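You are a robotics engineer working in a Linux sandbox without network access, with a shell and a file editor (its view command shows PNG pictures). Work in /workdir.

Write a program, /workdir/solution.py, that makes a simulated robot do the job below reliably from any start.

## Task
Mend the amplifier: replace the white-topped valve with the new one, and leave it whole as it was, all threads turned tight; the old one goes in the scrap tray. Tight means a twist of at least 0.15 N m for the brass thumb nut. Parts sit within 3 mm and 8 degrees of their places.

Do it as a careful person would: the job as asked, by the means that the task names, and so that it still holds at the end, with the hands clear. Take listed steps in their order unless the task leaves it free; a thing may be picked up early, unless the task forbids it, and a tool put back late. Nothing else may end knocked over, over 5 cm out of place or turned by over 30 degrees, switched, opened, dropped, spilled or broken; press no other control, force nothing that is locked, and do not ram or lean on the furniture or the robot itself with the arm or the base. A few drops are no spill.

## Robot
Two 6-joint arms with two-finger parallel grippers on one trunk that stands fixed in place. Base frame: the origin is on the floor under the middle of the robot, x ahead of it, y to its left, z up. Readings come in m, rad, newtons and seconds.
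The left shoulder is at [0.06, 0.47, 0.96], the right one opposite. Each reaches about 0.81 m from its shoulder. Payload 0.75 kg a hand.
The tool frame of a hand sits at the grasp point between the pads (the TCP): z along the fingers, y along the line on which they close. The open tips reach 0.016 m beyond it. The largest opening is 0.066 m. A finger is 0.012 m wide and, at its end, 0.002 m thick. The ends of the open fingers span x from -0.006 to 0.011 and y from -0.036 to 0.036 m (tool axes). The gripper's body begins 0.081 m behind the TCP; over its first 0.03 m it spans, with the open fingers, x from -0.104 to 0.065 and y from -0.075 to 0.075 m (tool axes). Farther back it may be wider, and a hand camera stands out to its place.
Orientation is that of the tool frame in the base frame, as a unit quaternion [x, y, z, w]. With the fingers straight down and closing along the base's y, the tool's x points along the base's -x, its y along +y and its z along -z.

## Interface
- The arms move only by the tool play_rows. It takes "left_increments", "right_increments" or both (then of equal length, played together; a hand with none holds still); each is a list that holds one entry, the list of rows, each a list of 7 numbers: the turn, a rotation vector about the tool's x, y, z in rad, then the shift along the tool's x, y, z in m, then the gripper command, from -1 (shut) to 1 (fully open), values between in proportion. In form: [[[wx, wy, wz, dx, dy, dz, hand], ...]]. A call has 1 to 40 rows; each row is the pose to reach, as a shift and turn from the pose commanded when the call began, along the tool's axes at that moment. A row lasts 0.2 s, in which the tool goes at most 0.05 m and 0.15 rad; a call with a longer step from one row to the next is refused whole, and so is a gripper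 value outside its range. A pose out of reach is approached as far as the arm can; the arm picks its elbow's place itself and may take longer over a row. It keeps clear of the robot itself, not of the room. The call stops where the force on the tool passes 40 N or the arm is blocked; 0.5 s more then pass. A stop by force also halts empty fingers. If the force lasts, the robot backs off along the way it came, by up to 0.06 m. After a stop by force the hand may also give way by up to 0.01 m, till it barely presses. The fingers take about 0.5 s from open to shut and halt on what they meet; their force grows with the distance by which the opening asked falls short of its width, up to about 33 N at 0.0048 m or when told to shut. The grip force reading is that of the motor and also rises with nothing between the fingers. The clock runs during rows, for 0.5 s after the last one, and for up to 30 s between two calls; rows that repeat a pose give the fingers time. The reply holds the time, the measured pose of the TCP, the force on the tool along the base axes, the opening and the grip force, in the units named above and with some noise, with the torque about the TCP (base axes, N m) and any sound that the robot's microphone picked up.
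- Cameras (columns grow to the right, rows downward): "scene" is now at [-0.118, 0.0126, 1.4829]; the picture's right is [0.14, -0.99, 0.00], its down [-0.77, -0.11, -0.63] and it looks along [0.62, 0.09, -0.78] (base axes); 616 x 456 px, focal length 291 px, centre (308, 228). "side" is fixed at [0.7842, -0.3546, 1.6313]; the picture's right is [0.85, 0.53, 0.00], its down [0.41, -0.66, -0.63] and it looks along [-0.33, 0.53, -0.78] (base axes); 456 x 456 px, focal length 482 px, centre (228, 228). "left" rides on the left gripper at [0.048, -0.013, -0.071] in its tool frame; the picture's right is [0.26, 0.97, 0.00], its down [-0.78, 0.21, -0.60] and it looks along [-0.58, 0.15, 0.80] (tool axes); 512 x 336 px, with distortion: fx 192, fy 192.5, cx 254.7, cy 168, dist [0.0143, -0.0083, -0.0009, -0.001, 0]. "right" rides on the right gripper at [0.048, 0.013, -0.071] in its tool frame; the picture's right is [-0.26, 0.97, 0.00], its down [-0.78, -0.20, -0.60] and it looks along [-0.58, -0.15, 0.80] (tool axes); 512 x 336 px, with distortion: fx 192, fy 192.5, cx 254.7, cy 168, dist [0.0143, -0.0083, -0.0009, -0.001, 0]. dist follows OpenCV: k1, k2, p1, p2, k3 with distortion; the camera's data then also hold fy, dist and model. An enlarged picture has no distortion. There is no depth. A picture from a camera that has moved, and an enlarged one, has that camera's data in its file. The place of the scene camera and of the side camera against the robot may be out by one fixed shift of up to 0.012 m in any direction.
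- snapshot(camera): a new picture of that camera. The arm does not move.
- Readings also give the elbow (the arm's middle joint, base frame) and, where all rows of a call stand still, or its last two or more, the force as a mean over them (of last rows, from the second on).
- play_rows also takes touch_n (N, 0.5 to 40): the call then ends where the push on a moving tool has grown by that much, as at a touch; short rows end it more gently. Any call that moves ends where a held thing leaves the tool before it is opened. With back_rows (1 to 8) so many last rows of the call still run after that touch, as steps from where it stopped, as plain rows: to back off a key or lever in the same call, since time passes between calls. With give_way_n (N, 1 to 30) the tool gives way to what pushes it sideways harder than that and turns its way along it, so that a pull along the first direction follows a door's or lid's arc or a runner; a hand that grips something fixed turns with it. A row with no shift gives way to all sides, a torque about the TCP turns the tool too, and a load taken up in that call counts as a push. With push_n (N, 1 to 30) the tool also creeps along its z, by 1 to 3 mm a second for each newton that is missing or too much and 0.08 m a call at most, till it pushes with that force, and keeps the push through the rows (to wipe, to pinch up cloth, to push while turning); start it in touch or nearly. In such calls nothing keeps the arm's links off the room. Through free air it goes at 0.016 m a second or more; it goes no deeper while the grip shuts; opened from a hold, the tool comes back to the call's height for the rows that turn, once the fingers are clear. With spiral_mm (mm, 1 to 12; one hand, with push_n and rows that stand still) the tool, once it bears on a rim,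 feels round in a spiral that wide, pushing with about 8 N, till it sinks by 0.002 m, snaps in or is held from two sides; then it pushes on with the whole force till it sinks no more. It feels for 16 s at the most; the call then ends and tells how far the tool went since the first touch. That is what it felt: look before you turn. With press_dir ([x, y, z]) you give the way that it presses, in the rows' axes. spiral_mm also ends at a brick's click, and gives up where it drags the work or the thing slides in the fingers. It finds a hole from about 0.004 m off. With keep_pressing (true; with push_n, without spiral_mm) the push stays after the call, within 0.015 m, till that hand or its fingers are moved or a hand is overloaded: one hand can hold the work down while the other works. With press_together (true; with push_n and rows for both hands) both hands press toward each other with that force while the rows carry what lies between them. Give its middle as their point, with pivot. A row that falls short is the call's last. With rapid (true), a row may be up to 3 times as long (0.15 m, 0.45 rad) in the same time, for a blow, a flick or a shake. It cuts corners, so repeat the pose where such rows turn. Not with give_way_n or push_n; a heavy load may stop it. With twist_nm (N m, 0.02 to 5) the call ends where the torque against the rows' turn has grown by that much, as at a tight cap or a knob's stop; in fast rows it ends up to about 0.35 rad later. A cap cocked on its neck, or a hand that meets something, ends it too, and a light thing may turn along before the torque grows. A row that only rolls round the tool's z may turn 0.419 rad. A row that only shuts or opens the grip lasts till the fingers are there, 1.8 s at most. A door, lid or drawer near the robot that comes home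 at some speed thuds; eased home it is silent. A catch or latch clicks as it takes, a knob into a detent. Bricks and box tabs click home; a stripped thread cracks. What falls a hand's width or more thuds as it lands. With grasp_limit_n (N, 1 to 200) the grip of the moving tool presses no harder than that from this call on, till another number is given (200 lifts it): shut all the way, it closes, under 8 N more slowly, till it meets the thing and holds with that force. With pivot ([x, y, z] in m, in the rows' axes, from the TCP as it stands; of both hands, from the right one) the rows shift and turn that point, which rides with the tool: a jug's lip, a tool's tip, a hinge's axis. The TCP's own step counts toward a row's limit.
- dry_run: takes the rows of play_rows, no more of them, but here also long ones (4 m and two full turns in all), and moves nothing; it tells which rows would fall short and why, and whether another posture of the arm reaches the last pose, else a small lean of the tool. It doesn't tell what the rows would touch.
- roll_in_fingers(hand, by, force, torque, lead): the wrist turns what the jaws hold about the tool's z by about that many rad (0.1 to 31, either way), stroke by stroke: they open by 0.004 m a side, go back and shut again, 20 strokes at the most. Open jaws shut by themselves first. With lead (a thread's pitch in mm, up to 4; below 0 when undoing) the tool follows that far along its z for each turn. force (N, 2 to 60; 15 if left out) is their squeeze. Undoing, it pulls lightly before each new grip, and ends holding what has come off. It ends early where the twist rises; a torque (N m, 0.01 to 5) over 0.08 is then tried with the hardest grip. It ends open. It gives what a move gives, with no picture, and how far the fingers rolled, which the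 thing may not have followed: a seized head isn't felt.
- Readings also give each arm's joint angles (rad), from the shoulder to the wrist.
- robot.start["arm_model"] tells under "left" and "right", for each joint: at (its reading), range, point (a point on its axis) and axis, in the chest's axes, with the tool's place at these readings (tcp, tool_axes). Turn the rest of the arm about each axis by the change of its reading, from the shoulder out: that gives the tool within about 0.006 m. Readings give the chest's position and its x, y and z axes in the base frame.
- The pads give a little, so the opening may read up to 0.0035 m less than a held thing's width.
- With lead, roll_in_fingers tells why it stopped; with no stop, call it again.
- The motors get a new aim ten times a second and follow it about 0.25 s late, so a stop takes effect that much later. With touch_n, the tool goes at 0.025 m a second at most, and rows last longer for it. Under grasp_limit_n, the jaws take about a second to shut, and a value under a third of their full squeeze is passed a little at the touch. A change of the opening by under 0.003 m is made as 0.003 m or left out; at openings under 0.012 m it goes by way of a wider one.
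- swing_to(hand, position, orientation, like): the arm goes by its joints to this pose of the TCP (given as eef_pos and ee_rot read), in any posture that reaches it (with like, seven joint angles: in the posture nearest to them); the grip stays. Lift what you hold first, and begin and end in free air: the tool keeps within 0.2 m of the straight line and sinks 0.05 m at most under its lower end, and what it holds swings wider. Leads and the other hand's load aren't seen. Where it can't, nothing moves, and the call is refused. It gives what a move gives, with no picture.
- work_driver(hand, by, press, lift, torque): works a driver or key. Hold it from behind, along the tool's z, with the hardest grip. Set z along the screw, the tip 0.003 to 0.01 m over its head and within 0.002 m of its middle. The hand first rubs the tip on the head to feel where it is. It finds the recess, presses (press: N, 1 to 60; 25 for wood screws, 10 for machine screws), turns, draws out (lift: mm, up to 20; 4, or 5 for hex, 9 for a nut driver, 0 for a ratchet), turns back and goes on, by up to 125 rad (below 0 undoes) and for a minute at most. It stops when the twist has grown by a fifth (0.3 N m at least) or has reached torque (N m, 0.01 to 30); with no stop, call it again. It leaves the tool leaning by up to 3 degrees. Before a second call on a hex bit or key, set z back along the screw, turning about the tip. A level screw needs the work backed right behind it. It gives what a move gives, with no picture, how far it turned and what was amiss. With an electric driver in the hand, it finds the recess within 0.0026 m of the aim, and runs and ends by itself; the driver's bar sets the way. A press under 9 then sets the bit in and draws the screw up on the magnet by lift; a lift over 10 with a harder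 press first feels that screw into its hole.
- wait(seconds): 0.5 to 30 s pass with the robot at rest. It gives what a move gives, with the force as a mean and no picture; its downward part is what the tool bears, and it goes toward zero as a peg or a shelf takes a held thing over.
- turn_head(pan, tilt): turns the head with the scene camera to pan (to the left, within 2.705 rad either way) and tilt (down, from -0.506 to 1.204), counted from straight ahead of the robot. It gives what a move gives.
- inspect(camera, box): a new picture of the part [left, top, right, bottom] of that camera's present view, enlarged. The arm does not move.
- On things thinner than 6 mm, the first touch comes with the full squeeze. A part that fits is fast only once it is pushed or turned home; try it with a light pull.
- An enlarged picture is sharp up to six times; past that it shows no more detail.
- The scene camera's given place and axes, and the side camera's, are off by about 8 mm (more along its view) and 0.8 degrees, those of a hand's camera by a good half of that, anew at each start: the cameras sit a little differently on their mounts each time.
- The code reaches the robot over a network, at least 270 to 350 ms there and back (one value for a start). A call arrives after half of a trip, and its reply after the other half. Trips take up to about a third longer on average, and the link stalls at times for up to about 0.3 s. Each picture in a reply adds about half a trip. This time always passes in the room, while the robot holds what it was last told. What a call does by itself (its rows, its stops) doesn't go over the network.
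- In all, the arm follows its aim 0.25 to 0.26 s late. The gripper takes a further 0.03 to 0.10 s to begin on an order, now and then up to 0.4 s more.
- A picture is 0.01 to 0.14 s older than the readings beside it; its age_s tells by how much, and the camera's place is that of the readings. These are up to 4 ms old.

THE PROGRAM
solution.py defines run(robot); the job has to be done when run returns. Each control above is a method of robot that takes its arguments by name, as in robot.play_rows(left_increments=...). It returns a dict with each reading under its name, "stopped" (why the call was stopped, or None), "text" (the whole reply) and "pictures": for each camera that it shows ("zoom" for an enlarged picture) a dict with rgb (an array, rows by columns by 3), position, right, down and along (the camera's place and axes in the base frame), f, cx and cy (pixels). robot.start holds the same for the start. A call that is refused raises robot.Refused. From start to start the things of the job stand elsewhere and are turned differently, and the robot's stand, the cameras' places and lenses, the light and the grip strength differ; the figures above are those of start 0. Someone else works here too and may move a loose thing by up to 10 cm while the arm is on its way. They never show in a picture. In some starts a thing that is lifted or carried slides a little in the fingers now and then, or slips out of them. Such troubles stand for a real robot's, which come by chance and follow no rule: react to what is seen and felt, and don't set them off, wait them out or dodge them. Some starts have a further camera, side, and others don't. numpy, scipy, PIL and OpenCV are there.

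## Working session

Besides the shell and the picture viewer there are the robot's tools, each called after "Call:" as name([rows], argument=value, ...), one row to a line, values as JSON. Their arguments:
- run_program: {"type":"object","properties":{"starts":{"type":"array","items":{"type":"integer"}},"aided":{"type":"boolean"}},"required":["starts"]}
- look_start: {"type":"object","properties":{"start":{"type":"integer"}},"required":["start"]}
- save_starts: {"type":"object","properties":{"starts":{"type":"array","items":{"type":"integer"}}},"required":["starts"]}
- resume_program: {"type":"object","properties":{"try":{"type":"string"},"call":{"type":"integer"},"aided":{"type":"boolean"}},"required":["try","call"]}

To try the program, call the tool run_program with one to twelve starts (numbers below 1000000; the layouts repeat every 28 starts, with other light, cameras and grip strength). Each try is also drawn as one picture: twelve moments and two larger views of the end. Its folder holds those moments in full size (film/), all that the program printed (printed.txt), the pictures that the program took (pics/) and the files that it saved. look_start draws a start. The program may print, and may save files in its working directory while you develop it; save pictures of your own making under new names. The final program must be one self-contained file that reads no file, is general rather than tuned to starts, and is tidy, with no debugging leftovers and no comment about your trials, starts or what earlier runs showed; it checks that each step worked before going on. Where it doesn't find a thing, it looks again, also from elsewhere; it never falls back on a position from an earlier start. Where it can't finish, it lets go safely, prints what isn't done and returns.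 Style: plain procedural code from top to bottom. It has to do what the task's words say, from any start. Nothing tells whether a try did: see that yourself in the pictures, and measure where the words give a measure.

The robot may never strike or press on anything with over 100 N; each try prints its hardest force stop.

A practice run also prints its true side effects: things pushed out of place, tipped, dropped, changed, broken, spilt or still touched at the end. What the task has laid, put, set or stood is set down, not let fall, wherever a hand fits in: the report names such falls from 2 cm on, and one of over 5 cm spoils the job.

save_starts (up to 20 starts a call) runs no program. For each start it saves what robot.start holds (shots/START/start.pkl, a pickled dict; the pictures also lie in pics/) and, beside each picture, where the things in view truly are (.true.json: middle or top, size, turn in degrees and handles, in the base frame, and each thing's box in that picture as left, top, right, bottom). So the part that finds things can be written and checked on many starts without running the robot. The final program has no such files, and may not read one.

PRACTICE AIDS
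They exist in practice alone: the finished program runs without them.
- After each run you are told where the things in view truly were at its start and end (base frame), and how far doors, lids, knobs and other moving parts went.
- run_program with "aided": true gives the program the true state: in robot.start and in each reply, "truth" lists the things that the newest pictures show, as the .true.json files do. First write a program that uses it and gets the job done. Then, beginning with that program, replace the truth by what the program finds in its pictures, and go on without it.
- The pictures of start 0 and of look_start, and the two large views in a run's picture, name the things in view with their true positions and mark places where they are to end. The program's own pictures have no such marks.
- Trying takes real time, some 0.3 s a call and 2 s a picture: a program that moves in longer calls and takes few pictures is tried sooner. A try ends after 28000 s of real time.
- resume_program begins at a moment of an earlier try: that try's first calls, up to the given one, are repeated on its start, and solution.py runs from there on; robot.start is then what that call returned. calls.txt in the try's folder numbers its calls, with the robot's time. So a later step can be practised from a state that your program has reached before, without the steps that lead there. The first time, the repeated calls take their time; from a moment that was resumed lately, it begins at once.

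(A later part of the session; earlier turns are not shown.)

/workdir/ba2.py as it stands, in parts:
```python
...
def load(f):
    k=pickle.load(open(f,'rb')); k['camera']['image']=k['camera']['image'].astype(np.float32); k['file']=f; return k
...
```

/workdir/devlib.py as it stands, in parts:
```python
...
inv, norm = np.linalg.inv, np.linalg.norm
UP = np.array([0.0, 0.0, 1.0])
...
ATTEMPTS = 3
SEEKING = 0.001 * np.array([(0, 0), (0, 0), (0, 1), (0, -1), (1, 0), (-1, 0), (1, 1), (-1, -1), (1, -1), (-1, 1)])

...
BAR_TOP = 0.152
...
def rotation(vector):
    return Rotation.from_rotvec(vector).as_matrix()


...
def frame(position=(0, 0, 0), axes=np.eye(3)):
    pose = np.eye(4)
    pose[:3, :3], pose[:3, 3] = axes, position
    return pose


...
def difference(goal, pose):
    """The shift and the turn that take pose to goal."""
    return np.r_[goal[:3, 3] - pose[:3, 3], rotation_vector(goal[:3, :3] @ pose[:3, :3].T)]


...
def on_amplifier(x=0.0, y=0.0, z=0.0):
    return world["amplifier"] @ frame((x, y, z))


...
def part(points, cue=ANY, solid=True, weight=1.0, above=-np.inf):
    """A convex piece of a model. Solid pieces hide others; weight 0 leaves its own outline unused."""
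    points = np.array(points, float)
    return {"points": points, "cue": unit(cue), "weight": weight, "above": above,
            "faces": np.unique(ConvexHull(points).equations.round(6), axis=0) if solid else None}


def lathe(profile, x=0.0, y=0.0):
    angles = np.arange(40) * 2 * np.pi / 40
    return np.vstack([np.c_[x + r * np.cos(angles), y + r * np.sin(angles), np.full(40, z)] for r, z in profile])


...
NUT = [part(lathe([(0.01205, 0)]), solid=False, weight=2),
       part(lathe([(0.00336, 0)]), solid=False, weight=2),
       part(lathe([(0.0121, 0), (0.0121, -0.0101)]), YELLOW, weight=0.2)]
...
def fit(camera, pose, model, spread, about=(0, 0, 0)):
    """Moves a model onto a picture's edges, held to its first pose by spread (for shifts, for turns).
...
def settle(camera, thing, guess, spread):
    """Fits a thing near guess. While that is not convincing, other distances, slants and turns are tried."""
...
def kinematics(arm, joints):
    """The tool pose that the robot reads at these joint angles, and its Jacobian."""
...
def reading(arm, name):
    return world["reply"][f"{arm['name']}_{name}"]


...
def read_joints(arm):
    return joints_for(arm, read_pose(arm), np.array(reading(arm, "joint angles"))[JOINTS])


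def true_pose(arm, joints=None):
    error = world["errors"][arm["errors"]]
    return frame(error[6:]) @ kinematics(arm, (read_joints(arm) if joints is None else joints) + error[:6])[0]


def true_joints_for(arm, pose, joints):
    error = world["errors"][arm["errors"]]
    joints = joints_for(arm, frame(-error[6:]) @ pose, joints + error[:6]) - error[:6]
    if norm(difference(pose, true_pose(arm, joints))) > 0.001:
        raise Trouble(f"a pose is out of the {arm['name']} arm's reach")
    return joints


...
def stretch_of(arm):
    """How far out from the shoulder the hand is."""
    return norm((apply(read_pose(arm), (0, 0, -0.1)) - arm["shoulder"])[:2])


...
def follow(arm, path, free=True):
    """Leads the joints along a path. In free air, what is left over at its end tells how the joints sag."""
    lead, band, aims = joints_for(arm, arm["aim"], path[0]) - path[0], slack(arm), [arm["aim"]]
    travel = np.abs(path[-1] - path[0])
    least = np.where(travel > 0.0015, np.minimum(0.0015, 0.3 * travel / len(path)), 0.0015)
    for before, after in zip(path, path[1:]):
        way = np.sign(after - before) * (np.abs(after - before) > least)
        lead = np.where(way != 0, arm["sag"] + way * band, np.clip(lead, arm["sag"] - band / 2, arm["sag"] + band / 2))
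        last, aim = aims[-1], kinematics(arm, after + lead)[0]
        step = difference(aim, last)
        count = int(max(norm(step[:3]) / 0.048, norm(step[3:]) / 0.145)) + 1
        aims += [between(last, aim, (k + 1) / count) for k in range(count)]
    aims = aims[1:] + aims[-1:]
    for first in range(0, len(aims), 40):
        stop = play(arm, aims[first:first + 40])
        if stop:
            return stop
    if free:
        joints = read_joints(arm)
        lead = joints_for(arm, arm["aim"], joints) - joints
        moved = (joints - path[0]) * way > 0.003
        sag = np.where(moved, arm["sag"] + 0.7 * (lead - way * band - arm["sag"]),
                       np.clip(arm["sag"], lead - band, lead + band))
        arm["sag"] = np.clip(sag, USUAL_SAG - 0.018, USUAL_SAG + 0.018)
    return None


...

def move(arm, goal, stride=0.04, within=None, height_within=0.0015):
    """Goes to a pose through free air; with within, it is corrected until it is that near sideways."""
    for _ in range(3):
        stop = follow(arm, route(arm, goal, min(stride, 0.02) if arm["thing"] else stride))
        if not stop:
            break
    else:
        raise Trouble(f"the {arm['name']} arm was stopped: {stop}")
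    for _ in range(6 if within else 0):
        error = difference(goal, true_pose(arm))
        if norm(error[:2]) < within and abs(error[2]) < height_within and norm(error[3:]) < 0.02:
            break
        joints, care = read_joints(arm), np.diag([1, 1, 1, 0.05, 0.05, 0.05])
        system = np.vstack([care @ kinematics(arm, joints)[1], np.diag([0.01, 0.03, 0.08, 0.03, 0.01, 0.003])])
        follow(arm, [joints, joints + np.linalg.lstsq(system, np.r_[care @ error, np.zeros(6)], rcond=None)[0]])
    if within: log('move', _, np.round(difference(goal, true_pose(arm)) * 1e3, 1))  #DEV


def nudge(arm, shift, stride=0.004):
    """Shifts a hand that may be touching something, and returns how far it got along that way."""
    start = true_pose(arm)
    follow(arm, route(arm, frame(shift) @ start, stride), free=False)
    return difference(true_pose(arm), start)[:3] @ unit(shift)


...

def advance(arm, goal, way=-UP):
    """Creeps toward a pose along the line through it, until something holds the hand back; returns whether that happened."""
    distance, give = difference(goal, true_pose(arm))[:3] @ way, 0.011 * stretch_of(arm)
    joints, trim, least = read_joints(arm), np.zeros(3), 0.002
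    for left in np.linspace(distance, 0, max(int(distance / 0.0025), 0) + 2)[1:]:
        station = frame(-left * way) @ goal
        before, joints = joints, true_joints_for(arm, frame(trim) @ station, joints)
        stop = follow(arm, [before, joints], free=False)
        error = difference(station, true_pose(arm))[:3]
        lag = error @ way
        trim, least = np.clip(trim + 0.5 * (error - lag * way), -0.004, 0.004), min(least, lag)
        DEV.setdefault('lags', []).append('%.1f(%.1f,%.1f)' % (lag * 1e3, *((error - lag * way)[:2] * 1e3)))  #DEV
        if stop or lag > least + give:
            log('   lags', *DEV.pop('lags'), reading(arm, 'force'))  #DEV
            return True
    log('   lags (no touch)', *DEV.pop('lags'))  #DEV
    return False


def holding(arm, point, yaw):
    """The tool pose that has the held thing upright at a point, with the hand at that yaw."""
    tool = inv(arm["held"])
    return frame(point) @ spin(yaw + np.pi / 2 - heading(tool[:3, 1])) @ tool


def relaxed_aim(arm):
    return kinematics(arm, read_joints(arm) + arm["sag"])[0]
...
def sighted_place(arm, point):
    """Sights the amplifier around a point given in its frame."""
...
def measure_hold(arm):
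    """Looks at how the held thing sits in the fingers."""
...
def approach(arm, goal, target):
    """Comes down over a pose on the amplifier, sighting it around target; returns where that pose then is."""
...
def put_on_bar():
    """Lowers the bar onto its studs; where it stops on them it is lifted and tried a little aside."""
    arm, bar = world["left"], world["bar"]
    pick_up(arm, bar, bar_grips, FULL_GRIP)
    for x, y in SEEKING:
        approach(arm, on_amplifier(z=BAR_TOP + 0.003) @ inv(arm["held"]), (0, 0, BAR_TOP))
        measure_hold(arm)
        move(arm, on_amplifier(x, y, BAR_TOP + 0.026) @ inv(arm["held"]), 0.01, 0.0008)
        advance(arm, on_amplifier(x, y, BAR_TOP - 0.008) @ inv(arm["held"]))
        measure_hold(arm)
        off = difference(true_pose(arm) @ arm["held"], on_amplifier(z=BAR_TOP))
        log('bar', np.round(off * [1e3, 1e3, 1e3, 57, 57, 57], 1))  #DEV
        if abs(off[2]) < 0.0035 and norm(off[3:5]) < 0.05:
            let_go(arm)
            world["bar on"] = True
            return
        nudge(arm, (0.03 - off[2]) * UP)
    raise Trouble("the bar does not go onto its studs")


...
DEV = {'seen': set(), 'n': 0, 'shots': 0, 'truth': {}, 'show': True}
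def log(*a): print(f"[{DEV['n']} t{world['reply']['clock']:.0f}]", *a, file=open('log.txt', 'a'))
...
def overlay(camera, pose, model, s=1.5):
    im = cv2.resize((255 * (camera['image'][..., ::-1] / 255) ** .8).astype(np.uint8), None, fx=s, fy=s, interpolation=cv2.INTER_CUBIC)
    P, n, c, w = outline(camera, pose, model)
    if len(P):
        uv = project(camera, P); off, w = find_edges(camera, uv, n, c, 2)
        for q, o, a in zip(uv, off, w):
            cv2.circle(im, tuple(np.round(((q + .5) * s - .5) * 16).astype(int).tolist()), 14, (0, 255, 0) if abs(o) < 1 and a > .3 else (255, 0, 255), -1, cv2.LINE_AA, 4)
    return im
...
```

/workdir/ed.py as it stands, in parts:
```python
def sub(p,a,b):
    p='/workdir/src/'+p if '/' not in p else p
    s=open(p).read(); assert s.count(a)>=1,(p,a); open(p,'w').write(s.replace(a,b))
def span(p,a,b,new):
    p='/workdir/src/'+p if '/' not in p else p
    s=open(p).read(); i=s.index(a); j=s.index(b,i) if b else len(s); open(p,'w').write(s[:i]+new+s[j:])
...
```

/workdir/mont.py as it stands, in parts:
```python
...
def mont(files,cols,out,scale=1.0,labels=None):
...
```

```bash
cd /workdir; ./lg.sh runs/037_start6 260 | grep -v "CHECKPOINT\|^   amp" | awk '/STEP put on the bar/{f=1} /STEP put on the right nut/{f=0} f' | grep "bar \|lags\|move\|hold" | head -60; cat e12.py; cat lg.sh; sed -n 1,200p dev_head.py 2>/dev/null | head -120; ls
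```

```text
[499 t1092] sight bar 0.99 [-0.1 -0.9 0.3 0. 0.1 0.2]
[504 t1098] sight bar 0.99 [-0.4 0.4 -0.1 0.2 -0. -0. ]
[511 t1107] lags (no touch) -0.7(1.6,-0.8) -0.5(0.1,0.5) 0.6(-0.5,0.6) 0.1(-0.4,1.1) 0.3(-0.3,-0.3) -0.1(1.0,-1.0)
[512 t1109] took bar 0.0367
[514 t1111] hold bar 0.96 [ 0.1 0.3 0.5 0.2 -0.2 0.3] at [ 1. -0.2 9.3] [-0.193 0.002 -0.981]
[520 t1120] hold bar 0.85 [ 0.1 0. 0.2 0.1 0.1 -0. ] at [ 1.1 -0.1 9.5] [-0.195 0.003 -0.981]
[529 t1132] lags 0.8(-0.4,-0.2) 2.1(-0.5,-0.4) 0.1(-0.1,-1.1) -0.5(-0.8,-0.2) 1.6(-1.1,0.0) 4.0(-1.0,0.0) 6.3(-1.0,0.0) [9.1, -10.8, 15.0]
[530 t1132] hold bar 0.91 [-0. 0. -0. 0.3 0.3 -0. ] at [ 1.1 -0.1 9.4] [-0.2 0.008 -0.98 ]
[530 t1132] bar [ 1.1 -0.1 14.8 -0.1 -0. 0.2]
[536 t1138] hold bar 0.86 [ 0. -0. 0. -0.3 -0. 0.1] at [ 1.1 -0.1 9.5] [-0.199 0.003 -0.98 ]
[544 t1148] lags 0.7(-1.1,-0.5) -0.2(-0.3,-1.2) -0.3(-1.0,-0.7) 1.7(-0.9,-0.7) 2.5(-0.5,-0.6) 3.8(-0.6,0.2) 5.7(-0.6,0.5) [8.4, -8.7, 13.7]
[545 t1148] hold bar 0.89 [-0. 0. -0. 0.4 -0.1 -0.1] at [ 1. -0.1 9.4] [-0.197 0.009 -0.98 ]
[545 t1148] bar [ 0.6 -0.6 14.3 -0.2 0.3 0.4]
[551 t1154] hold bar 0.86 [ 0. -0. 0. -0.4 -0. 0.1] at [ 1.1 -0.1 9.4] [-0.196 0.003 -0.981]
[559 t1165] lags 0.6(-0.0,-0.6) -1.5(0.7,-1.5) -3.0(0.5,-1.4) -1.2(-0.9,0.1) 0.5(-1.0,0.4) 2.8(-1.0,0.4) [10.8, -12.2, 12.4]
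[560 t1165] hold bar 0.87 [-0. 0. -0.1 0.4 -0.3 -0.1] at [ 1.1 -0.1 9.4] [-0.191 0.01 -0.981]
[560 t1165] bar [ 1.1 0.6 14.4 -0.1 0.3 0.1]
[566 t1171] hold bar 0.83 [ 0. 0. 0. -0.1 0.1 0. ] at [ 1.1 -0.1 9.4] [-0.193 0.009 -0.981]
[577 t1186] lags -2.0(0.3,0.2) -1.4(0.3,0.0) -1.1(0.4,-0.1) -0.7(0.1,-0.4) 1.1(-0.1,-0.0) 3.3(0.0,-0.2) 5.6(-0.1,-0.1) [7.9, -7.5, 10.2]
[578 t1186] hold bar 0.88 [-0. -0. 0. 0.1 0.2 -0. ] at [ 1.1 -0.1 9.4] [-0.196 0.011 -0.98 ]
[578 t1186] bar [ 0.1 -1. 14.6 -0.1 0. 0.2]
[584 t1192] hold bar 0.86 [ 0. -0. 0. -0.5 0.1 0.1] at [ 1.1 -0.1 9.4] [-0.198 0.002 -0.98 ]
[593 t1204] lags 0.2(-0.9,0.1) 1.8(-1.2,0.1) 0.1(-0.6,-0.8) 2.2(-0.5,-0.6) 1.1(-0.3,-0.5) 3.2(-0.3,-0.2) 5.5(-0.5,0.0) 7.9(-0.5,0.1) [9.2, -11.3, 14.9]
[594 t1204] hold bar 0.89 [-0.1 0. -0. 0.3 0.5 -0.1] at [ 1. -0.1 9.4] [-0.207 0.008 -0.978]
[594 t1204] bar [ 1.6 -0.3 14.6 -0. -0.2 0.2]
[600 t1210] hold bar 0.87 [ 0. -0. 0. -0.3 0. 0.1] at [ 1.1 -0.1 9.4] [-0.208 0.002 -0.978]
[610 t1223] lags -1.9(1.2,0.2) -1.7(1.2,0.2) 0.3(-0.4,0.6) -1.9(-0.8,0.1) -3.7(-0.3,-0.8) -3.8(-0.2,-1.0) -1.7(-0.6,-0.7) 0.3(-0.6,-0.5) 2.4(-0.6,-0.4) [-2.8, 3.8, -0.2]
[611 t1223] hold bar 0.9 [-0.1 0. 0. 0.1 -0.1 -0. ] at [ 1. -0.1 9.4] [-0.206 0.003 -0.978]
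[611 t1223] bar [-0.4 0.3 6.3 -0.2 0.2 0.1]
[617 t1229] hold bar 0.83 [ 0.1 0. -0.1 0.3 0.1 -0.1] at [ 1.1 -0.1 9.3] [-0.208 0.008 -0.978]
[625 t1241] lags -0.8(0.7,0.4) 0.6(0.2,1.0) -0.6(0.6,0.5) -0.4(0.2,0.4) 0.7(0.3,0.1) 3.0(-0.0,0.3) 5.4(-0.6,1.1) [8.3, -11.4, 13.7]
[626 t1241] hold bar 0.88 [-0. -0. 0. -0.1 0.5 0. ] at [ 1. -0.1 9.4] [-0.216 0.006 -0.976]
[626 t1241] bar [ 1.7 -0.2 14.4 -0.1 -0.2 0.2]
[632 t1246] hold bar 0.86 [ 0. -0. 0. -0.1 0.1 0. ] at [ 1. -0.1 9.4] [-0.217 0.003 -0.976]
[640 t1257] lags -4.0(0.6,-0.3) -4.3(0.9,0.0) -3.8(0.3,0.1) -2.4(0.0,0.6) 0.1(-0.1,0.8) 2.6(-0.4,1.1) [10.3, -11.6, 13.4]
[641 t1257] hold bar 0.88 [-0. 0. -0. 0.2 0.2 -0. ] at [ 1. -0.1 9.4] [-0.22 0.006 -0.975]
[641 t1257] bar [-0.6 -2.2 14.4 -0.1 -0. 0. ]
[647 t1263] hold bar 0.85 [ 0. 0. -0.1 0. 0. 0. ] at [ 1. -0.1 9.3] [-0.221 0.006 -0.975]
[659 t1279] lags 1.5(-0.2,0.8) 2.1(-0.5,0.9) 1.6(-0.6,-0.4) 1.5(-0.6,-0.8) 3.9(-1.4,-0.0) 4.1(-1.1,-0.2) 4.9(-1.1,-0.6) 7.4(-1.1,-0.6) [12.6, -13.1, 7.3]
[660 t1279] hold bar 0.88 [-0.1 0. 0.1 -0.1 0.5 0. ] at [ 1. -0.1 9.4] [-0.229 0.004 -0.973]
[660 t1279] bar [ 2.2 -0.6 14.4 0. -0.4 0.1]
[666 t1285] hold bar 0.86 [ 0. -0. -0. -0.2 -0. 0. ] at [ 1. -0.1 9.3] [-0.229 0.002 -0.973]
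[679 t1302] lags -1.7(0.6,1.8) -1.2(-0.4,1.1) -3.7(0.4,-0.1) -3.0(0.3,-0.4) -1.5(-0.1,0.3) 0.5(-0.0,0.2) 2.8(-0.4,0.4) [1.6, -1.8, 4.4]
[680 t1302] hold bar 0.88 [-0.1 0. 0. 0.2 0. -0.1] at [ 0.9 -0.1 9.4] [-0.23 0.006 -0.973]
[680 t1302] bar [-0.6 0.5 11.4 -0.1 0.3 -0.1]
[681 t1304] TROUBLE put_on_bar the bar does not go onto its studs
[686 t1308] hold bar 0.85 [ 0.1 -0. -0.1 -0.2 -0. 0. ] at [ 1. -0.1 9.3] [-0.229 0.002 -0.973]
[702 t1328] lags -2.0(-0.2,0.1) -0.6(0.1,-0.1) 0.2(0.3,-0.3) -2.7(0.3,-0.4) -3.8(0.6,-0.3) -2.7(0.5,0.2) -2.0(0.3,0.1) -2.6(0.7,0.1) -0.6(0.7,0.1) -1.1(0.5,-0.0) 0.3(0.4,-0.0) 2.6(0.3,0.1) [4.0, -5.0, 16.9]
[703 t1328] hold bar 0.91 [-0. -0. -0. 0.2 -0.3 -0.1] at [ 1. -0.1 9.3] [-0.224 0.005 -0.975]
[703 t1328] bar [-0.4 -0. -0.5 -0. 0.3 0. ]
def run(robot):
    restore(robot, '/workdir/runs/034_start2/cp_fit_the_new_valve.pkl')
    arm, bar = world['left'], world['bar']
    for k in range(5):
        put_on_bar()
        if k == 4: break
        open_hand(arm, 0.056)
        move(arm, approach(arm, on_amplifier(z=BAR_TOP) @ bar_grip(), (0, 0, BAR_TOP)), 0.01, 0.001, 0.001)
        bar.update(pose=on_amplifier(z=BAR_TOP), lost=False)
        take_hold(arm, bar, FULL_GRIP); nudge(arm, 0.025 * UP); world["bar on"] = False; measure_hold(arm)
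#!/bin/bash
grep -v "fingers\|candidate\|gripped\|] move \|surprise\|left the tool" $1/log.txt | sed 's/np.float64//g; s/  */ /g' | cut -c1-${2:-170} | awk '/ amp /{a=a" "$NF; next} {if(a!=""){print "   amp"a; a=""} print} END{if(a!="")print "   amp"a}'
amp_ba.pkl
ampviews.pkl
ana.py
ba.py
ba2.py
build.py
dev.py
devlib.py
e1.py
e10.py
e11.py
e12.py
e2.py
e3.py
e4.py
e5.py
e6.py
e7.py
e8.py
e9.py
ed.py
eng.py
exp.py
kv.py
lay.pkl
lg.sh
lib0.py
lib1.py
mont.py
mounts.pkl
pics
plot.py
runs
shots
show.py
solution.py
src
src_old
start0
t1.py
t10.py
t11.py
t12.py
t13.py
t14.py
t15.py
t16.py
t17.py
t18.py
t19.py
t2.py
t20.py
t21.py
t22.py
t23.py
t24.py
t25.py
t26.py
t27.py
t3.py
t4.py
t5.py
t6.py
t7.py
t8.py
t9.py
v
valve_ba.pkl
```

```bash
cd /workdir; cat ed.py; cat build.py; cat dev.py; cat t27.py
```

```text
def sub(p,a,b):
    p='/workdir/src/'+p if '/' not in p else p
    s=open(p).read(); assert s.count(a)>=1,(p,a); open(p,'w').write(s.replace(a,b))
def span(p,a,b,new):
    p='/workdir/src/'+p if '/' not in p else p
    s=open(p).read(); i=s.index(a); j=s.index(b,i) if b else len(s); open(p,'w').write(s[:i]+new+s[j:])
A,B,C,D,E,F,G='a_base.py b_vision.py c_motion.py d_things.py e_nuts.py f_valves.py g_run.py'.split()
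import sys,glob,re
src=''.join(open(f).read() for f in sorted(glob.glob('/workdir/src/*.py')))
WRAP='''
_run = run
def run(robot):
    import traceback
    try: _run(Counted(robot))
    except Exception: log('CRASH', traceback.format_exc()[-900:]); print('crash')
'''
if sys.argv[1]=='final':
    src=''.join(l for l in src.splitlines(True) if not l.rstrip().endswith('#DEV'))
    open('/workdir/solution.py','w').write(src.rstrip()+'\n')
else:
    dev=open('/workdir/dev.py').read()
    open('/workdir/devlib.py','w').write(src+dev)
    if sys.argv[1]!='lib': open('/workdir/solution.py','w').write(src+dev+(open(sys.argv[1]).read() if sys.argv[1]!='dev' else '')+WRAP)
# undefined-name check
import builtins,symtable
code=open('/workdir/devlib.py' if sys.argv[1]=='lib' else '/workdir/solution.py').read()
top=symtable.symtable(code,'s','exec'); known={s.get_name() for s in top.get_symbols() if s.is_assigned() or s.is_imported() or s.is_namespace()}|set(dir(builtins))
def walk(t):
    for s in t.get_symbols():
        if s.is_referenced() and s.is_global() and s.get_name() not in known: print('UNDEFINED',s.get_name(),'in',t.get_name())
    for c in t.get_children(): walk(c)
walk(top)
# arity check
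import ast
tree=ast.parse(code); defs={n.name:n for n in tree.body if isinstance(n,ast.FunctionDef)}
for n in ast.walk(tree):
    if isinstance(n,ast.Call) and isinstance(n.func,ast.Name) and n.func.id in defs and not any(isinstance(a,ast.Starred) for a in n.args):
        a=defs[n.func.id].args; names=[x.arg for x in a.args]; need=names[:len(names)-len(a.defaults)]
        given=set(names[:len(n.args)])|{k.arg for k in n.keywords}
        if set(need)-given or (len(n.args)>len(names) and not a.vararg) or (not a.kwarg and {k.arg for k in n.keywords}-set(names)-{None}): print('ARITY',n.func.id,'line',n.lineno)


# ======================= dev harness
import pickle, os
np.set_printoptions(precision=4, suppress=True, linewidth=200)
DEV = {'seen': set(), 'n': 0, 'shots': 0, 'truth': {}, 'show': True}
def log(*a): print(f"[{DEV['n']} t{world['reply']['clock']:.0f}]", *a, file=open('log.txt', 'a'))
def said(arm, stop):
    t = ' | '.join(l for l in world['reply']['text'].split('\n') if l and not l.startswith(('left_', 'right_', 'chest', 'head', 'clock', 'left joints', 'right joints', 'Played', 'played')))
    if t.strip() and t not in DEV.setdefault('seen', set()) or stop: log('SAID', arm['name'], stop, '::', t[:400])
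    if not stop and 'sound' not in t.lower(): DEV['seen'].add(t)
def truth(r):
    DEV['last'] = r.get('truth', [])
    for t in r.get('truth', []): DEV['truth'][t['name']] = [u for u in r['truth'] if u['name'] == t['name']]
def tr(*names):
    return [(t['name'][:6], t.get('centre'), t.get('yaw'), t.get('tilt')) for t in DEV.get('last', []) if t['name'] in names]
def state(arm, tag=''):
    p = inv(world['amplifier']) @ true_pose(arm)
    log(tag, arm['name'][0], 'p', np.round(p[:3, 3] * 1e3, 1), 'q6 %.2f' % read_joints(arm)[5], 'lead', np.round((joints_for(arm, arm['aim'], read_joints(arm)) - read_joints(arm)) * 1e3).astype(int), 'F', reading(arm, 'force'), 'T', reading(arm, 'torque'), 'w', reading(arm, 'width'), reading(arm, 'finger_force'))
def overlay(camera, pose, model, s=1.5):
    im = cv2.resize((255 * (camera['image'][..., ::-1] / 255) ** .8).astype(np.uint8), None, fx=s, fy=s, interpolation=cv2.INTER_CUBIC)
    P, n, c, w = outline(camera, pose, model)
    if len(P):
        uv = project(camera, P); off, w = find_edges(camera, uv, n, c, 2)
        for q, o, a in zip(uv, off, w):
            cv2.circle(im, tuple(np.round(((q + .5) * s - .5) * 16).astype(int).tolist()), 14, (0, 255, 0) if abs(o) < 1 and a > .3 else (255, 0, 255), -1, cv2.LINE_AA, 4)
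    return im
def show(cameras, pose, model, quality):
    if not DEV['show']: return
    for camera in cameras:
        im = overlay(camera, pose, model); cv2.putText(im, 'q%.2f' % quality, (5, im.shape[0] - 8), 0, .6, (0, 255, 255), 2)
        DEV['shots'] += 1; cv2.imwrite(f"f{DEV['n']:04d}_{DEV['shots']:03d}.jpg", im, [1, 88])
def keep(camera, tag, **more):
    pickle.dump(dict(camera=dict(camera, image=camera['image'].astype(np.uint8)), amplifier=world.get('amplifier'), truth=DEV.get('last'), **more), open(f"k{DEV['n']:04d}_{tag}.pkl", 'wb'))
def checkpoint(name):
    pickle.dump(({k: v for k, v in world.items() if k != 'robot'}, DEV['n']), open(f'cp_{name}.pkl', 'wb')); log('CHECKPOINT', name)
def restore(robot, path):
    w, DEV['n'] = pickle.load(open(path, 'rb')); world.update(w); world['robot'] = robot
class Counted:
    def __init__(s, r): s.r = r; s.start = r.start; s.Refused = r.Refused
    def __getattr__(s, k):
        f = getattr(s.r, k)
        def g(**kw):
            out = f(**kw); DEV['n'] += 1; return out
        return g

def side_view(side):
    st = world['robot'].start['pictures']['scene'] if 'scene0' not in world else world['scene0']
    cam = {'pose': picture_pose(st), 'f': st['f'], 'centre': np.array([st['cx'], st['cy']])}
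    u, v = project(cam, seat(side, 0.04)[:3, 3])
    p = world['robot'].inspect(camera='scene', box=[int(u - 30), int(v - 26), int(u + 30), int(v + 19)])['pictures']['zoom']
    cv2.imwrite(f"s{DEV['n']:04d}.jpg", p['rgb'][..., ::-1])
from devlib import *
import devlib
devlib.log=lambda *a: print(*a)
restore(None,'runs/037_start22/cp_scrap_the_old_valve.pkl')
arm,v=world['right'],world['new valve']
v['pose']=frame((.415,-.075,.794)); v['lost']=False
opts=valve_grips(arm,v,0); print(len(opts))
ranked=sorted([(c+200*crowding(arm,p,.046),c,p) for c,p in opts],key=lambda o:o[0])
home = true_joints_for(arm, reaching(arm, arm["shoulder"] * (1, 0.4, 1) + (0.25, 0, 0), 0), np.array(HOME_JOINTS))
for t,c,p in ranked[:60:4]:
    try: r=np.round(route(arm,p,.1,home)[-1],2)
    except Trouble as e: r=e
    print(round(t,2),round(c,2),np.round(p[:3,3],3),np.round(p[:3,2],2),np.round(p[:3,0],2),r)
```

```bash
cd /workdir; cp -r src src_037; cat > /tmp/p.py <<'EOF'
from ed import *
sub(A,'SEEKING = 0.001 * np.array([(0, 0), (0, 0), (0, 1), (0, -1), (1, 0), (-1, 0), (1, 1), (-1, -1), (1, -1), (-1, 1)])',
 'SEEKING = [0.00045 * np.sqrt(k) * np.array([np.cos(2.4 * k), np.sin(2.4 * k)]) for k in range(14)]')
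sub(C,'''def move(arm, goal''','''def correction(arm, error, costs):
    """The joint step that makes good a small error of the hand; joints that stick more have higher costs."""
    care = np.diag([1, 1, 1, 0.05, 0.05, 0.05])
    system = np.vstack([care @ kinematics(arm, read_joints(arm))[1], np.diag(costs)])
    return np.linalg.lstsq(system, np.r_[care @ error, np.zeros(6)], rcond=None)[0]


def move(arm, goal''')
span(C,'        joints, care = read_joints(arm), np.diag','    if within: log','''        joints = read_joints(arm)
        follow(arm, [joints, joints + correction(arm, error, (0.01, 0.03, 0.08, 0.03, 0.01, 0.003))])
''')
span(C,'def advance(','def holding(','''def advance(arm, goal, way=-UP):
    """Creeps toward a pose along the line through it, the wrist making up for what the arm strays sideways.

    Returns whether something held the hand back.
    """
    distance, give = difference(goal, true_pose(arm))[:3] @ way, 0.011 * stretch_of(arm)
    tip = arm["held"] if arm["thing"] else np.eye(4)
    joints, trim, least = read_joints(arm), np.zeros(6), 0.002
    for left in np.linspace(distance, 0, max(int(distance / 0.0025), 0) + 2)[1:]:
        station = frame(-left * way) @ goal
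        before, joints = joints, true_joints_for(arm, station, joints) + trim
        stop = follow(arm, [before, joints], free=False)
        error = difference(station @ tip, true_pose(arm) @ tip)
        lag = error[:3] @ way
        astray = np.r_[error[:3] - lag * way, error[3:] @ way * way]
        trim = np.clip(trim + 0.6 * correction(arm, astray, (0.3, 0.3, 0.3, 0.01, 0.01, 0.003)), -0.02, 0.02)
        least = min(least, max(lag, -0.001))
        DEV.setdefault('lags', []).append('%.1f(%.1f,%.1f)' % (lag * 1e3, *(astray[:2] * 1e3)))  #DEV
        if stop or lag > least + give:
            log('   lags', *DEV.pop('lags'), reading(arm, 'force'))  #DEV
            return True
    log('   lags (no touch)', *DEV.pop('lags'))  #DEV
    return False


''')
sub(E,'''    for x, y in SEEKING:
        approach(arm, on_amplifier(z=BAR_TOP + 0.003) @ inv(arm["held"]), (0, 0, BAR_TOP))
        measure_hold(arm)
''','''    approach(arm, on_amplifier(z=BAR_TOP + 0.003) @ inv(arm["held"]), (0, 0, BAR_TOP))
    for x, y in SEEKING:
        measure_hold(arm)
''')
sub(E,'''        nudge(arm, (0.03 - off[2]) * UP)
''','''        nudge(arm, (0.03 - off[2]) * UP)
        sighted_place(arm, (0, 0, BAR_TOP))
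''')
EOF
python3 /tmp/p.py; sed -i 's#034_start2#037_start6#; s/range(5)/range(4)/; s/k == 4/k == 3/' e12.py; python3 build.py e12.py; grep -n "CHECKPOINT fit" runs/037_start6/log.txt
```

```text
326:[494 t1084] CHECKPOINT fit_the_new_valve
```

Call:
resume_program(try="037_start6", call=494, aided=true)

```text
start 6: the program ran to its end; ended at 1481 s after 335 calls; force stops 0; side effects: none; picture: runs/038_start6/film.png
truly, at the start (base frame, m): retainer bar middle [0.38, 0.04, 0.928], turned -90.0 degrees; valve middle [0.38, 0.072, 0.882], turned -90.0 degrees; valve middle [0.286, 0.021, 0.802], turned 176.0 degrees; brass thumb nut middle [0.38, 0.125, 0.939], turned -90.0 degrees; brass thumb nut middle [0.38, -0.045, 0.939], turned -90.0 degrees; white-topped valve middle [0.38, 0.008, 0.882], turned -90.0 degrees; scrap top [0.35, -0.17, 0.796], turned -90.0 degrees; scrap tray middle [0.35, -0.17, 0.807], turned -90.0 degrees; amplifier chassis middle [0.414, 0.04, 0.865], turned -90.0 degrees; service work board middle [0.41, 0.03, 0.793], turned -90.0 degrees
truly, at the end (base frame, m): retainer bar middle [0.382, 0.038, 0.928], turned -90.0 degrees; valve middle [0.381, 0.071, 0.882], turned -90.0 degrees; valve middle [0.381, 0.007, 0.882], turned -167.0 degrees; brass thumb nut middle [0.32, 0.253, 0.799], turned 132.0 degrees; brass thumb nut middle [0.321, 0.208, 0.799], turned -68.0 degrees; white-topped valve middle [0.347, -0.168, 0.811], turned 0.0 degrees; scrap top [0.351, -0.17, 0.796], turned -90.0 degrees; amplifier chassis middle [0.415, 0.039, 0.865], turned -90.0 degrees; service work board middle [0.411, 0.029, 0.793], turned -90.0 degrees; scrap tray middle [0.351, -0.17, 0.807], turned -90.0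 degrees; cavity cover middle [0.703, 0.09, 0.932], turned -90.0 degrees; job sheet middle [0.4, -0.465, 0.781], its own corners [[0.315, -0.432, 0.78], [0.341, -0.534, 0.781], [0.484, -0.498, 0.78], [0.459, -0.396, 0.78]], 100% lying open; yellow guitar plug middle [0.609, -0.225, 0.787], turned 62.0 degrees; lithium cell middle [0.6, -0.33, 0.819], turned -10.0 degrees; lithium cell middle [0.6, -0.39, 0.819], turned 30.0 degrees; truss rod wrench middle [0.601, 0.379, 0.8], turned -8.0 degrees
truly, parts that move: case carrying handle turns from 0 (shut) to 90 (open) degrees: 0 at the start, 0 to 0 on the way, 0 at the end; test button slides from 0 (shut) to 2 (open) mm: -0 at the start, -0 to -0 on the way, -0 at the end; guitar blend knob turns from 0 (shut) to 300 (open) degrees: 300 at the start, 300 to 300 on the way, 300 at the end; guitar volume knob turns from 0 (shut) to 300 (open) degrees: 300 at the start, 300 to 300 on the way, 300 at the end
```

```bash
cd /workdir; ./lg.sh runs/038_start6 260 | grep "bar \[\|lags\|TROUBLE\|CRASH"
```

```text
[513 t1110] lags (no touch) -0.4(-1.1,-0.3) 0.4(-0.2,0.2) 0.0(0.4,-0.1) 0.3(0.4,-0.2) -0.0(-0.8,0.6)
[536 t1140] lags 0.3(-0.2,-0.2) -1.6(-0.2,-0.2) -1.6(0.1,-0.4) 0.1(-0.5,0.4) 0.6(-0.3,0.1) 2.9(-0.3,0.1) 5.2(-0.2,0.1) [8.3, -9.3, 14.4]
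[537 t1140] bar [ 0.2 -0.2 13.9 -0. 0.2 -0. ]
[557 t1165] lags 1.2(-0.4,1.0) 1.0(0.4,0.3) 2.4(-0.1,0.4) 1.7(-0.2,-1.0) 2.2(-1.0,-0.4) 4.5(0.3,0.4) 4.5(0.2,0.3) 4.7(0.2,0.3) 4.5(0.2,-0.0) 4.9(0.4,-0.3) 2.2(0.2,-0.5) 2.6(0.1,0.1) 5.1(-0.0,0.2) 7.6(-0.2,0.3) [5.9, -6.9, 17.0]
[558 t1165] bar [-0.2 -0.1 -0.5 -0.2 -0. 0.2]
[585 t1199] lags -3.3(-0.0,-2.1) -2.9(0.6,-0.8) -2.4(0.0,-0.1) -0.2(0.0,0.0) 0.5(0.1,0.1) 3.0(0.1,0.0) 5.4(-0.2,0.5) [14.0, -19.2, 9.6]
[586 t1199] bar [ 0.2 -0.6 14.6 -0.1 -0.3 -0. ]
[600 t1216] lags 1.4(0.4,-0.7) -1.9(-0.3,0.2) -3.0(0.0,-0.1) -1.0(0.0,-0.2) 1.2(0.2,-0.2) 3.0(0.0,0.1) 3.4(0.2,0.1) 4.2(0.0,-0.2) 6.5(-0.0,-0.1) [11.6, -17.4, 9.5]
[601 t1216] bar [-0.3 0.6 10.3 -3. 0.5 0.2]
[614 t1232] lags 0.4(-0.1,0.3) 2.2(0.2,0.1) 2.0(-0.4,0.5) 0.2(0.3,0.0) 0.5(0.5,0.0) 2.4(0.4,0.3) 3.6(-0.1,0.3) 6.0(-0.1,0.3) 8.3(-0.0,0.2) [15.8, -22.3, 10.2]
[615 t1232] bar [ 0.1 -0.9 14.4 -0.1 -0.5 -0.2]
[631 t1251] lags 4.1(0.0,1.1) 3.3(0.2,0.3) 3.7(0.5,0.3) 3.3(0.8,-0.2) 6.0(0.7,0.0) 6.9(-1.1,0.4) 8.9(-1.0,0.2) [11.2, -14.8, 5.2]
[632 t1251] bar [ 1.5 0.4 17.9 -0.6 -0.7 -0. ]
[647 t1269] lags 4.9(1.2,1.9) 4.9(0.0,0.7) 5.4(0.5,0.2) 5.6(0.0,0.6) 4.7(0.2,0.1) 4.4(-0.5,-0.7) 5.6(0.5,0.2) 8.2(0.1,0.1) [9.8, -14.3, 5.1]
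[648 t1269] bar [-1. -0.3 14.6 -0.5 0.3 0.1]
[661 t1285] lags 1.2(0.7,1.5) 3.5(0.1,0.6) 4.0(-0.1,0.4) 6.6(-0.2,0.3) 6.8(-0.3,0.2) 4.1(0.1,-0.6) 5.6(0.0,-0.7) 7.8(-0.3,-0.4) [13.5, -20.3, 9.6]
[662 t1285] bar [ 1.1 -0.2 14.4 -0.1 -0.2 0.2]
[686 t1314] lags 0.7(-0.7,0.6) 0.2(-0.4,0.1) 0.6(0.1,-0.5) 3.1(-0.1,0.3) 2.7(-0.1,0.1) 3.0(0.1,0.3) 4.3(0.1,0.6) 1.5(0.6,0.0) 2.1(0.8,-0.1) 3.7(0.8,0.3) 2.0(0.7,0.4) 3.2(0.7,0.4) 4.8(0.7,0.5) 7.2(0.6,0.5) [13.4, -20.1, 9.3]
[687 t1314] bar [-0.9 0.5 -0.5 0. 0.1 -0.1]
[717 t1352] lags -0.4(0.6,-0.9) 0.6(-0.2,-0.8) 2.6(-0.3,-0.6) 0.6(0.5,0.4) 1.0(-0.2,0.3) 3.4(-0.3,0.3) 5.8(-0.3,0.3) [1.8, -5.1, 11.1]
[718 t1352] bar [ 0.4 -0.3 14.4 0. 0.3 0.1]
[738 t1376] lags 0.3(1.8,0.7) 0.5(0.7,0.1) 2.9(0.2,0.6) 4.3(-1.1,-0.5) 2.0(0.6,-0.2) 2.4(1.0,-0.1) 2.9(0.7,0.3) 4.0(0.7,0.2) 5.0(0.8,0.3) 4.6(0.8,0.0) 4.1(0.6,0.3) 4.9(0.7,0.5) 5.0(0.4,0.6) 7.5(0.4,0.7) [6.3, -12.7, 10.5]
[739 t1376] bar [-0.8 -0.4 -0.5 0.1 -0.2 -0.1]
[766 t1410] lags 1.1(0.5,1.0) 1.4(-0.0,-0.5) -0.4(0.4,-1.3) 0.8(-0.7,0.1) 0.3(-0.7,-0.5) 2.9(-0.7,-0.5) 5.3(-0.7,-0.5) 7.9(-0.6,-0.5) [14.3, -17.8, 11.0]
[767 t1410] bar [ 0.7 0.4 14.8 -0.1 -0.1 0.2]
[779 t1424] lags -0.6(-0.2,-0.7) -2.7(-0.1,-0.9) -0.6(-0.3,-0.6) 0.1(-0.8,0.6) 0.9(-0.9,0.7) 3.2(-0.6,0.9) 5.6(-0.5,0.9) [14.2, -17.8, 15.3]
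[780 t1424] bar [ 0.2 -0.7 14.5 -0.1 -0. 0.1]
[794 t1441] lags -4.4(0.8,-0.3) -6.3(0.9,-0.4) -5.5(0.7,-0.5) -3.2(0.6,-0.6) -0.7(0.6,-0.6) 1.7(0.5,-0.5) 4.2(0.5,-0.5) 6.7(0.4,-0.5) [6.7, -8.7, 19.0]
[795 t1441] bar [-0.4 -0.2 13.7 -0.1 0. -0.1]
[807 t1456] lags -3.8(0.9,-1.0) -2.0(0.5,-0.4) -0.3(0.2,0.3) -0.2(0.0,0.7) 0.9(-0.0,0.4) 3.3(-0.0,0.4) 5.7(0.0,0.4) [12.5, -16.6, 16.5]
[808 t1456] bar [ 0.5 0.2 14.5 -0.1 -0.6 -0. ]
[826 t1478] lags -5.7(1.7,-1.8) -3.9(0.9,-0.7) -3.5(0.4,-0.1) -1.9(0.4,-0.2) -1.1(0.5,-0.2) -1.6(0.3,-0.1) -0.5(0.0,-0.2) -4.7(0.2,-0.1) -4.1(0.1,-0.1) -2.0(0.1,-0.2) 0.2(-0.0,-0.1) 2.6(-0.0,-0.1) 5.0(-0.1,-0.0) 7.3(-0.1,-0.0) [8.5, -11.3, 11.8]
[827 t1478] bar [-0.8 -0.2 -0.6 -0.1 -0.1 -0.1]
```

```bash
cd /workdir; ls runs/037_start7 | grep "^k05[2-9]" | head -30; ./lg.sh runs/037_start7 200 | grep -v "CHECKPOINT\|^   amp" | sed 's/([-0-9.]*,[-0-9.]*)//g' | awk '/STEP put on the right nut/{f=1} f' | head -30; cat mont.py
```

```text
k0526_search.pkl
k0527_nut.pkl
k0529_nut.pkl
k0534_nut.pkl
k0537_nut.pkl
k0546_nut.pkl
k0549_amp.pkl
k0551_amp.pkl
k0552_nut.pkl
k0568_amp.pkl
k0570_amp.pkl
k0571_nut.pkl
k0588_amp.pkl
k0590_amp.pkl
k0591_nut.pkl
[357 t656] STEP put on the right nut
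[357 t656] chose 0.35 lean 0.0 crowding 0.0004
[362 t664] sight nut 0.12 [10.2 23. 24.2 0.2 -0.3 -0.8]
[363 t666] chose 0.0 lean 0.0 crowding 0.0
[367 t669] checked nut 0.98 [0.323 0.407 0.805]
[368 t669] checked nut 0.98 [0.394 0.361 0.805]
[368 t669] chose 0.0 lean 0.0 crowding 0.0
[371 t675] sight nut 0.97 [-0.7 -0.3 -0. 0. 0.2 -0.4]
[371 t675] chose 2.1 lean 14.0 crowding 0.006
[376 t683] sight nut 0.95 [ 0. -1. 0.3 0. -0.1 1.1]
[381 t688] sight nut 0.94 [-0.3 -0.1 0.1 -0. -0. 0.2]
[387 t696] lags (no touch) 0.7 1.3 1.0 1.0 1.6
[388 t698] took nut 0.0241
[390 t700] hold nut 0.91 [ 0.5 -0.9 -0.7 0. 0.1 -1.4] at [2.4 0.2 7. ] [-0.248 -0.005 -0.969]
[396 t709] hold nut 0.95 [ 0. -0. 0. 0.1 0.1 -0.2] at [2.5 0.1 7. ] [-0.25 -0.003 -0.968]
[407 t725] lags -2.2 -0.4 -1.3 -0.8 1.0 1.3 2.9 4.0 [5.2, -6.5, 13.0]
[407 t725] on stud [1.3 0.4 2. ]
[411 t735] comes along? 21.0 0.0
[453 t826] friction 0.03778628604417234
[465 t844] felt [ 0. 0.04 0.06 0.01 0.01 0.03 0.02 -0.02 0.04 -0.02 0.01 -0.06] 0.0238
[484 t872] felt [0. 0.05 0.04 0.04 0.02 0.03 0.03 0.03 0.03 0.11 0.13 0.14 0.17 0.22 0.21 0.26] 0.0238
[497 t892] felt [ 0. 0.2 0.2 0.14 0.18 0.15 0.08 -0.07 0.32 0.32] 0.0223
[499 t895] STEP put on the left nut
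[499 t895] chose 1.67 lean 14.0 crowding 0.0051
[504 t903] sight nut 0.94 [ 0.4 1.8 -1.2 0.2 -0.4 -0.8]
[508 t907] sight nut 0.94 [-0.2 -0.3 0.1 0.1 -0. -0.1]
[516 t918] lags (no touch) 1.3 -0.4 -0.9 -0.4 -0.4
[517 t920] took nut 0.0223
[519 t921] hold nut 0.95 [-0.1 0.6 -0.9 -1.4 0. 0.1] at [1.6 0.1 4.9] [-0.244 -0.014 -0.97 ]
[522 t927] STEP put on the left nut
import sys,cv2,numpy as np
def mont(files,cols,out,scale=1.0,labels=None):
    ims=[cv2.imread(f) if isinstance(f,str) else f for f in files]
    ims=[cv2.resize(i,None,fx=scale,fy=scale,interpolation=cv2.INTER_AREA if scale<1 else cv2.INTER_CUBIC) for i in ims]
    h=max(i.shape[0] for i in ims);w=max(i.shape[1] for i in ims)
    rows=(len(ims)+cols-1)//cols
    M=np.zeros((rows*h,cols*w,3),np.uint8)
    for k,i in enumerate(ims):
        r,c=divmod(k,cols)
        M[r*h:r*h+i.shape[0],c*w:c*w+i.shape[1]]=i
        l=labels[k] if labels else (files[k].split('/')[-1] if isinstance(files[k],str) else str(k))
        cv2.putText(M,str(l),(c*w+3,r*h+14),0,0.5,(0,0,0),3);cv2.putText(M,str(l),(c*w+3,r*h+14),0,0.5,(0,255,255),1)
    cv2.imwrite(out,M)
if __name__=='__main__':
    mont(sys.argv[4:],int(sys.argv[2]),sys.argv[1],float(sys.argv[3]))
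```

```bash
cd /workdir; python3 - <<'EOF'
import pickle,cv2,glob
from mont import mont
fs=['runs/037_start7/k%04d_nut.pkl'%k for k in (504,519,527,529,534,537,546,552)]
mont([pickle.load(open(f,'rb'))['camera']['image'][...,::-1].copy() for f in fs],3,'v/m.png',0.85,[f[-13:-4] for f in fs])
EOF
```

```text
(no output)
```

View /workdir/v/m.png

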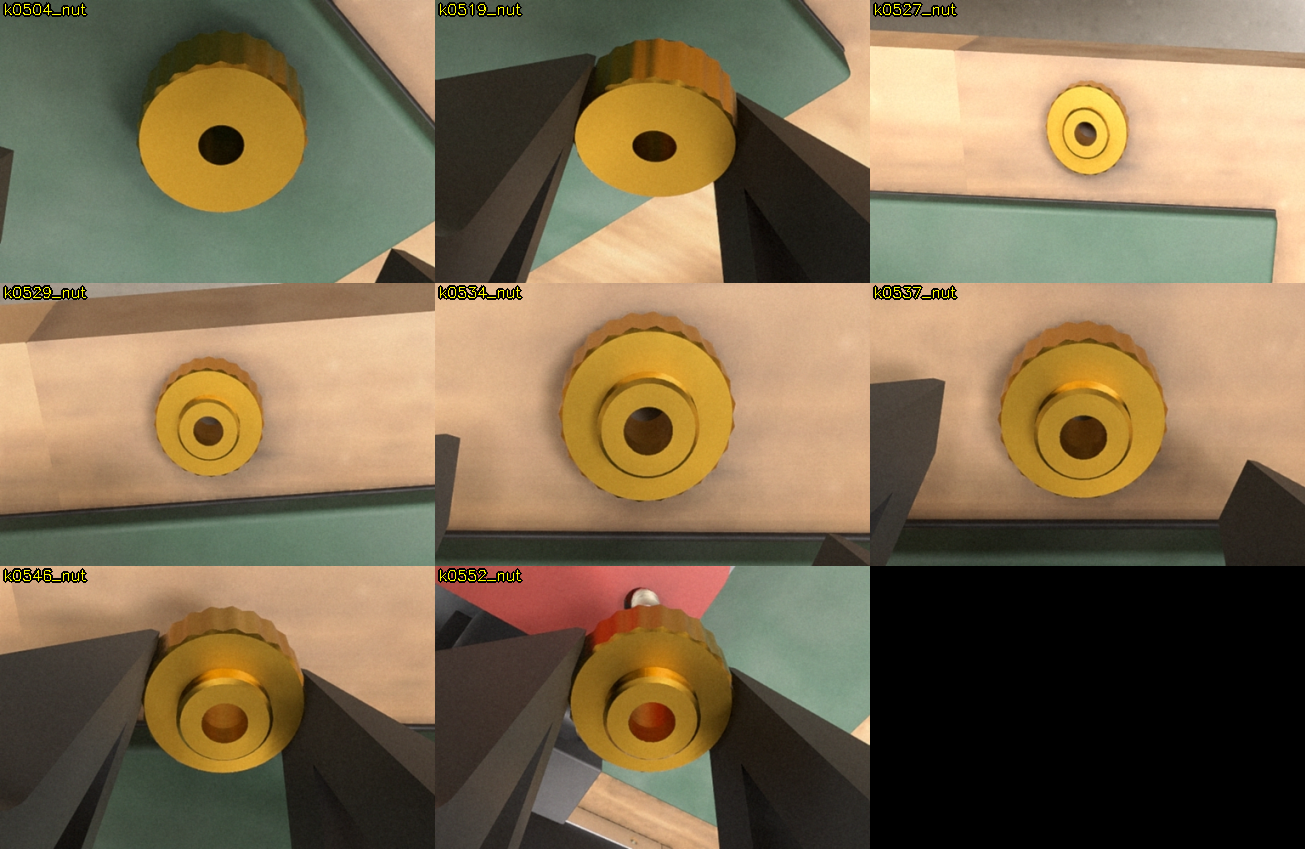

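```bash
cd /workdir; cat > t28.py <<'EOF'
from devlib import *
import devlib,glob
DEV['show']=False
from mont import mont
def model(rc=0.0068,re=0.0061,rh=0.0032,h=0.014):
    return NUT[:3]+[part(lathe([(rh,-h)]),solid=False,weight=2),part(lathe([(re,-h)]),solid=False),part(lathe([(rc,-0.0101),(rc,-h+0.0007)]))]
fs=['runs/037_start7/k%04d_nut.pkl'%k for k in (527,529,534,537,546,552)]
K=[pickle.load(open(f,'rb')) for f in fs]
def flipped(p): return p@frame((0,0,-0.005))@frame(axes=rotation((np.pi,0,0)))@frame((0,0,0.005))
P=[]
for k in K:
    th=dict(model=NUT[:3],middle=(0,0,-0.005),slants=[0],turns=[0])
    p,q=settle(k['camera'],th,k['guess'],(0.01,0.2))
    th['model']=model()
    p2,q2=settle(k['camera'],th,flipped(k['guess']),(0.01,0.2)); P.append(p2)
    print(round(q,2),round(q2,2),p[:3,3],p2[:3,3],p2[:3,2])
for rc in (0.0064,0.0067,0.007):
  for re in (0.0057,0.006,0.0063):
    for rh in (0.0031,0.0033):
        print(rc,re,rh,np.round([fit(k['camera'],p,model(rc,re,rh),(0.01,0.2),(0,0,-.005))[1] for k,p in zip(K,P)],2))
mont([overlay(k['camera'],p,model(),1.0) for k,p in zip(K,P)],3,'v/m.png',0.85)
EOF
python3 build.py lib; python3 t28.py
```

```text
0.86 0.85 [0.2832 0.3928 0.7903] [0.2826 0.3926 0.7922] [ 0.1504 -0.0942 -0.9841]
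0.71 0.86 [0.2826 0.3925 0.79  ] [0.2815 0.3928 0.7858] [ 0.0826 -0.0077 -0.9966]
0.71 0.82 [0.2825 0.3922 0.7883] [0.2813 0.3918 0.7835] [ 0.0496 -0.0045 -0.9988]
0.6 0.8 [0.2822 0.3922 0.7893] [0.2815 0.3915 0.7828] [ 0.0384 -0.0409 -0.9984]
0.48 0.74 [0.2827 0.3921 0.81  ] [0.28   0.3925 0.8059] [ 0.0116 -0.0066 -0.9999]
0.68 0.73 [0.3848 0.2779 0.9757] [0.384  0.2773 0.968 ] [ 0.0238  0.0203 -0.9995]
0.0064 0.0057 0.0031 [0.87 0.7  0.69 0.72 0.58 0.68]
0.0064 0.0057 0.0033 [0.77 0.55 0.5  0.52 0.5  0.62]
0.0064 0.006 0.0031 [0.84 0.79 0.78 0.78 0.74 0.77]
0.0064 0.006 0.0033 [0.87 0.75 0.68 0.77 0.71 0.74]
0.0064 0.0063 0.0031 [0.86 0.85 0.68 0.7  0.71 0.72]
0.0064 0.0063 0.0033 [0.9  0.8  0.79 0.74 0.63 0.7 ]
0.0067 0.0057 0.0031 [0.87 0.65 0.5  0.57 0.55 0.54]
0.0067 0.0057 0.0033 [0.83 0.6  0.55 0.53 0.54 0.56]
0.0067 0.006 0.0031 [0.89 0.86 0.77 0.76 0.69 0.72]
0.0067 0.006 0.0033 [0.93 0.87 0.7  0.73 0.65 0.71]
0.0067 0.0063 0.0031 [0.85 0.76 0.75 0.77 0.74 0.74]
0.0067 0.0063 0.0033 [0.85 0.82 0.81 0.84 0.81 0.83]
0.007 0.0057 0.0031 [0.77 0.49 0.5  0.44 0.43 0.4 ]
0.007 0.0057 0.0033 [0.74 0.61 0.58 0.61 0.56 0.57]
0.007 0.006 0.0031 [0.91 0.67 0.55 0.6  0.56 0.51]
0.007 0.006 0.0033 [0.91 0.73 0.53 0.58 0.58 0.56]
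0.007 0.0063 0.0031 [0.95 0.87 0.78 0.76 0.74 0.67]
0.007 0.0063 0.0033 [0.9  0.89 0.77 0.83 0.78 0.8 ]
```

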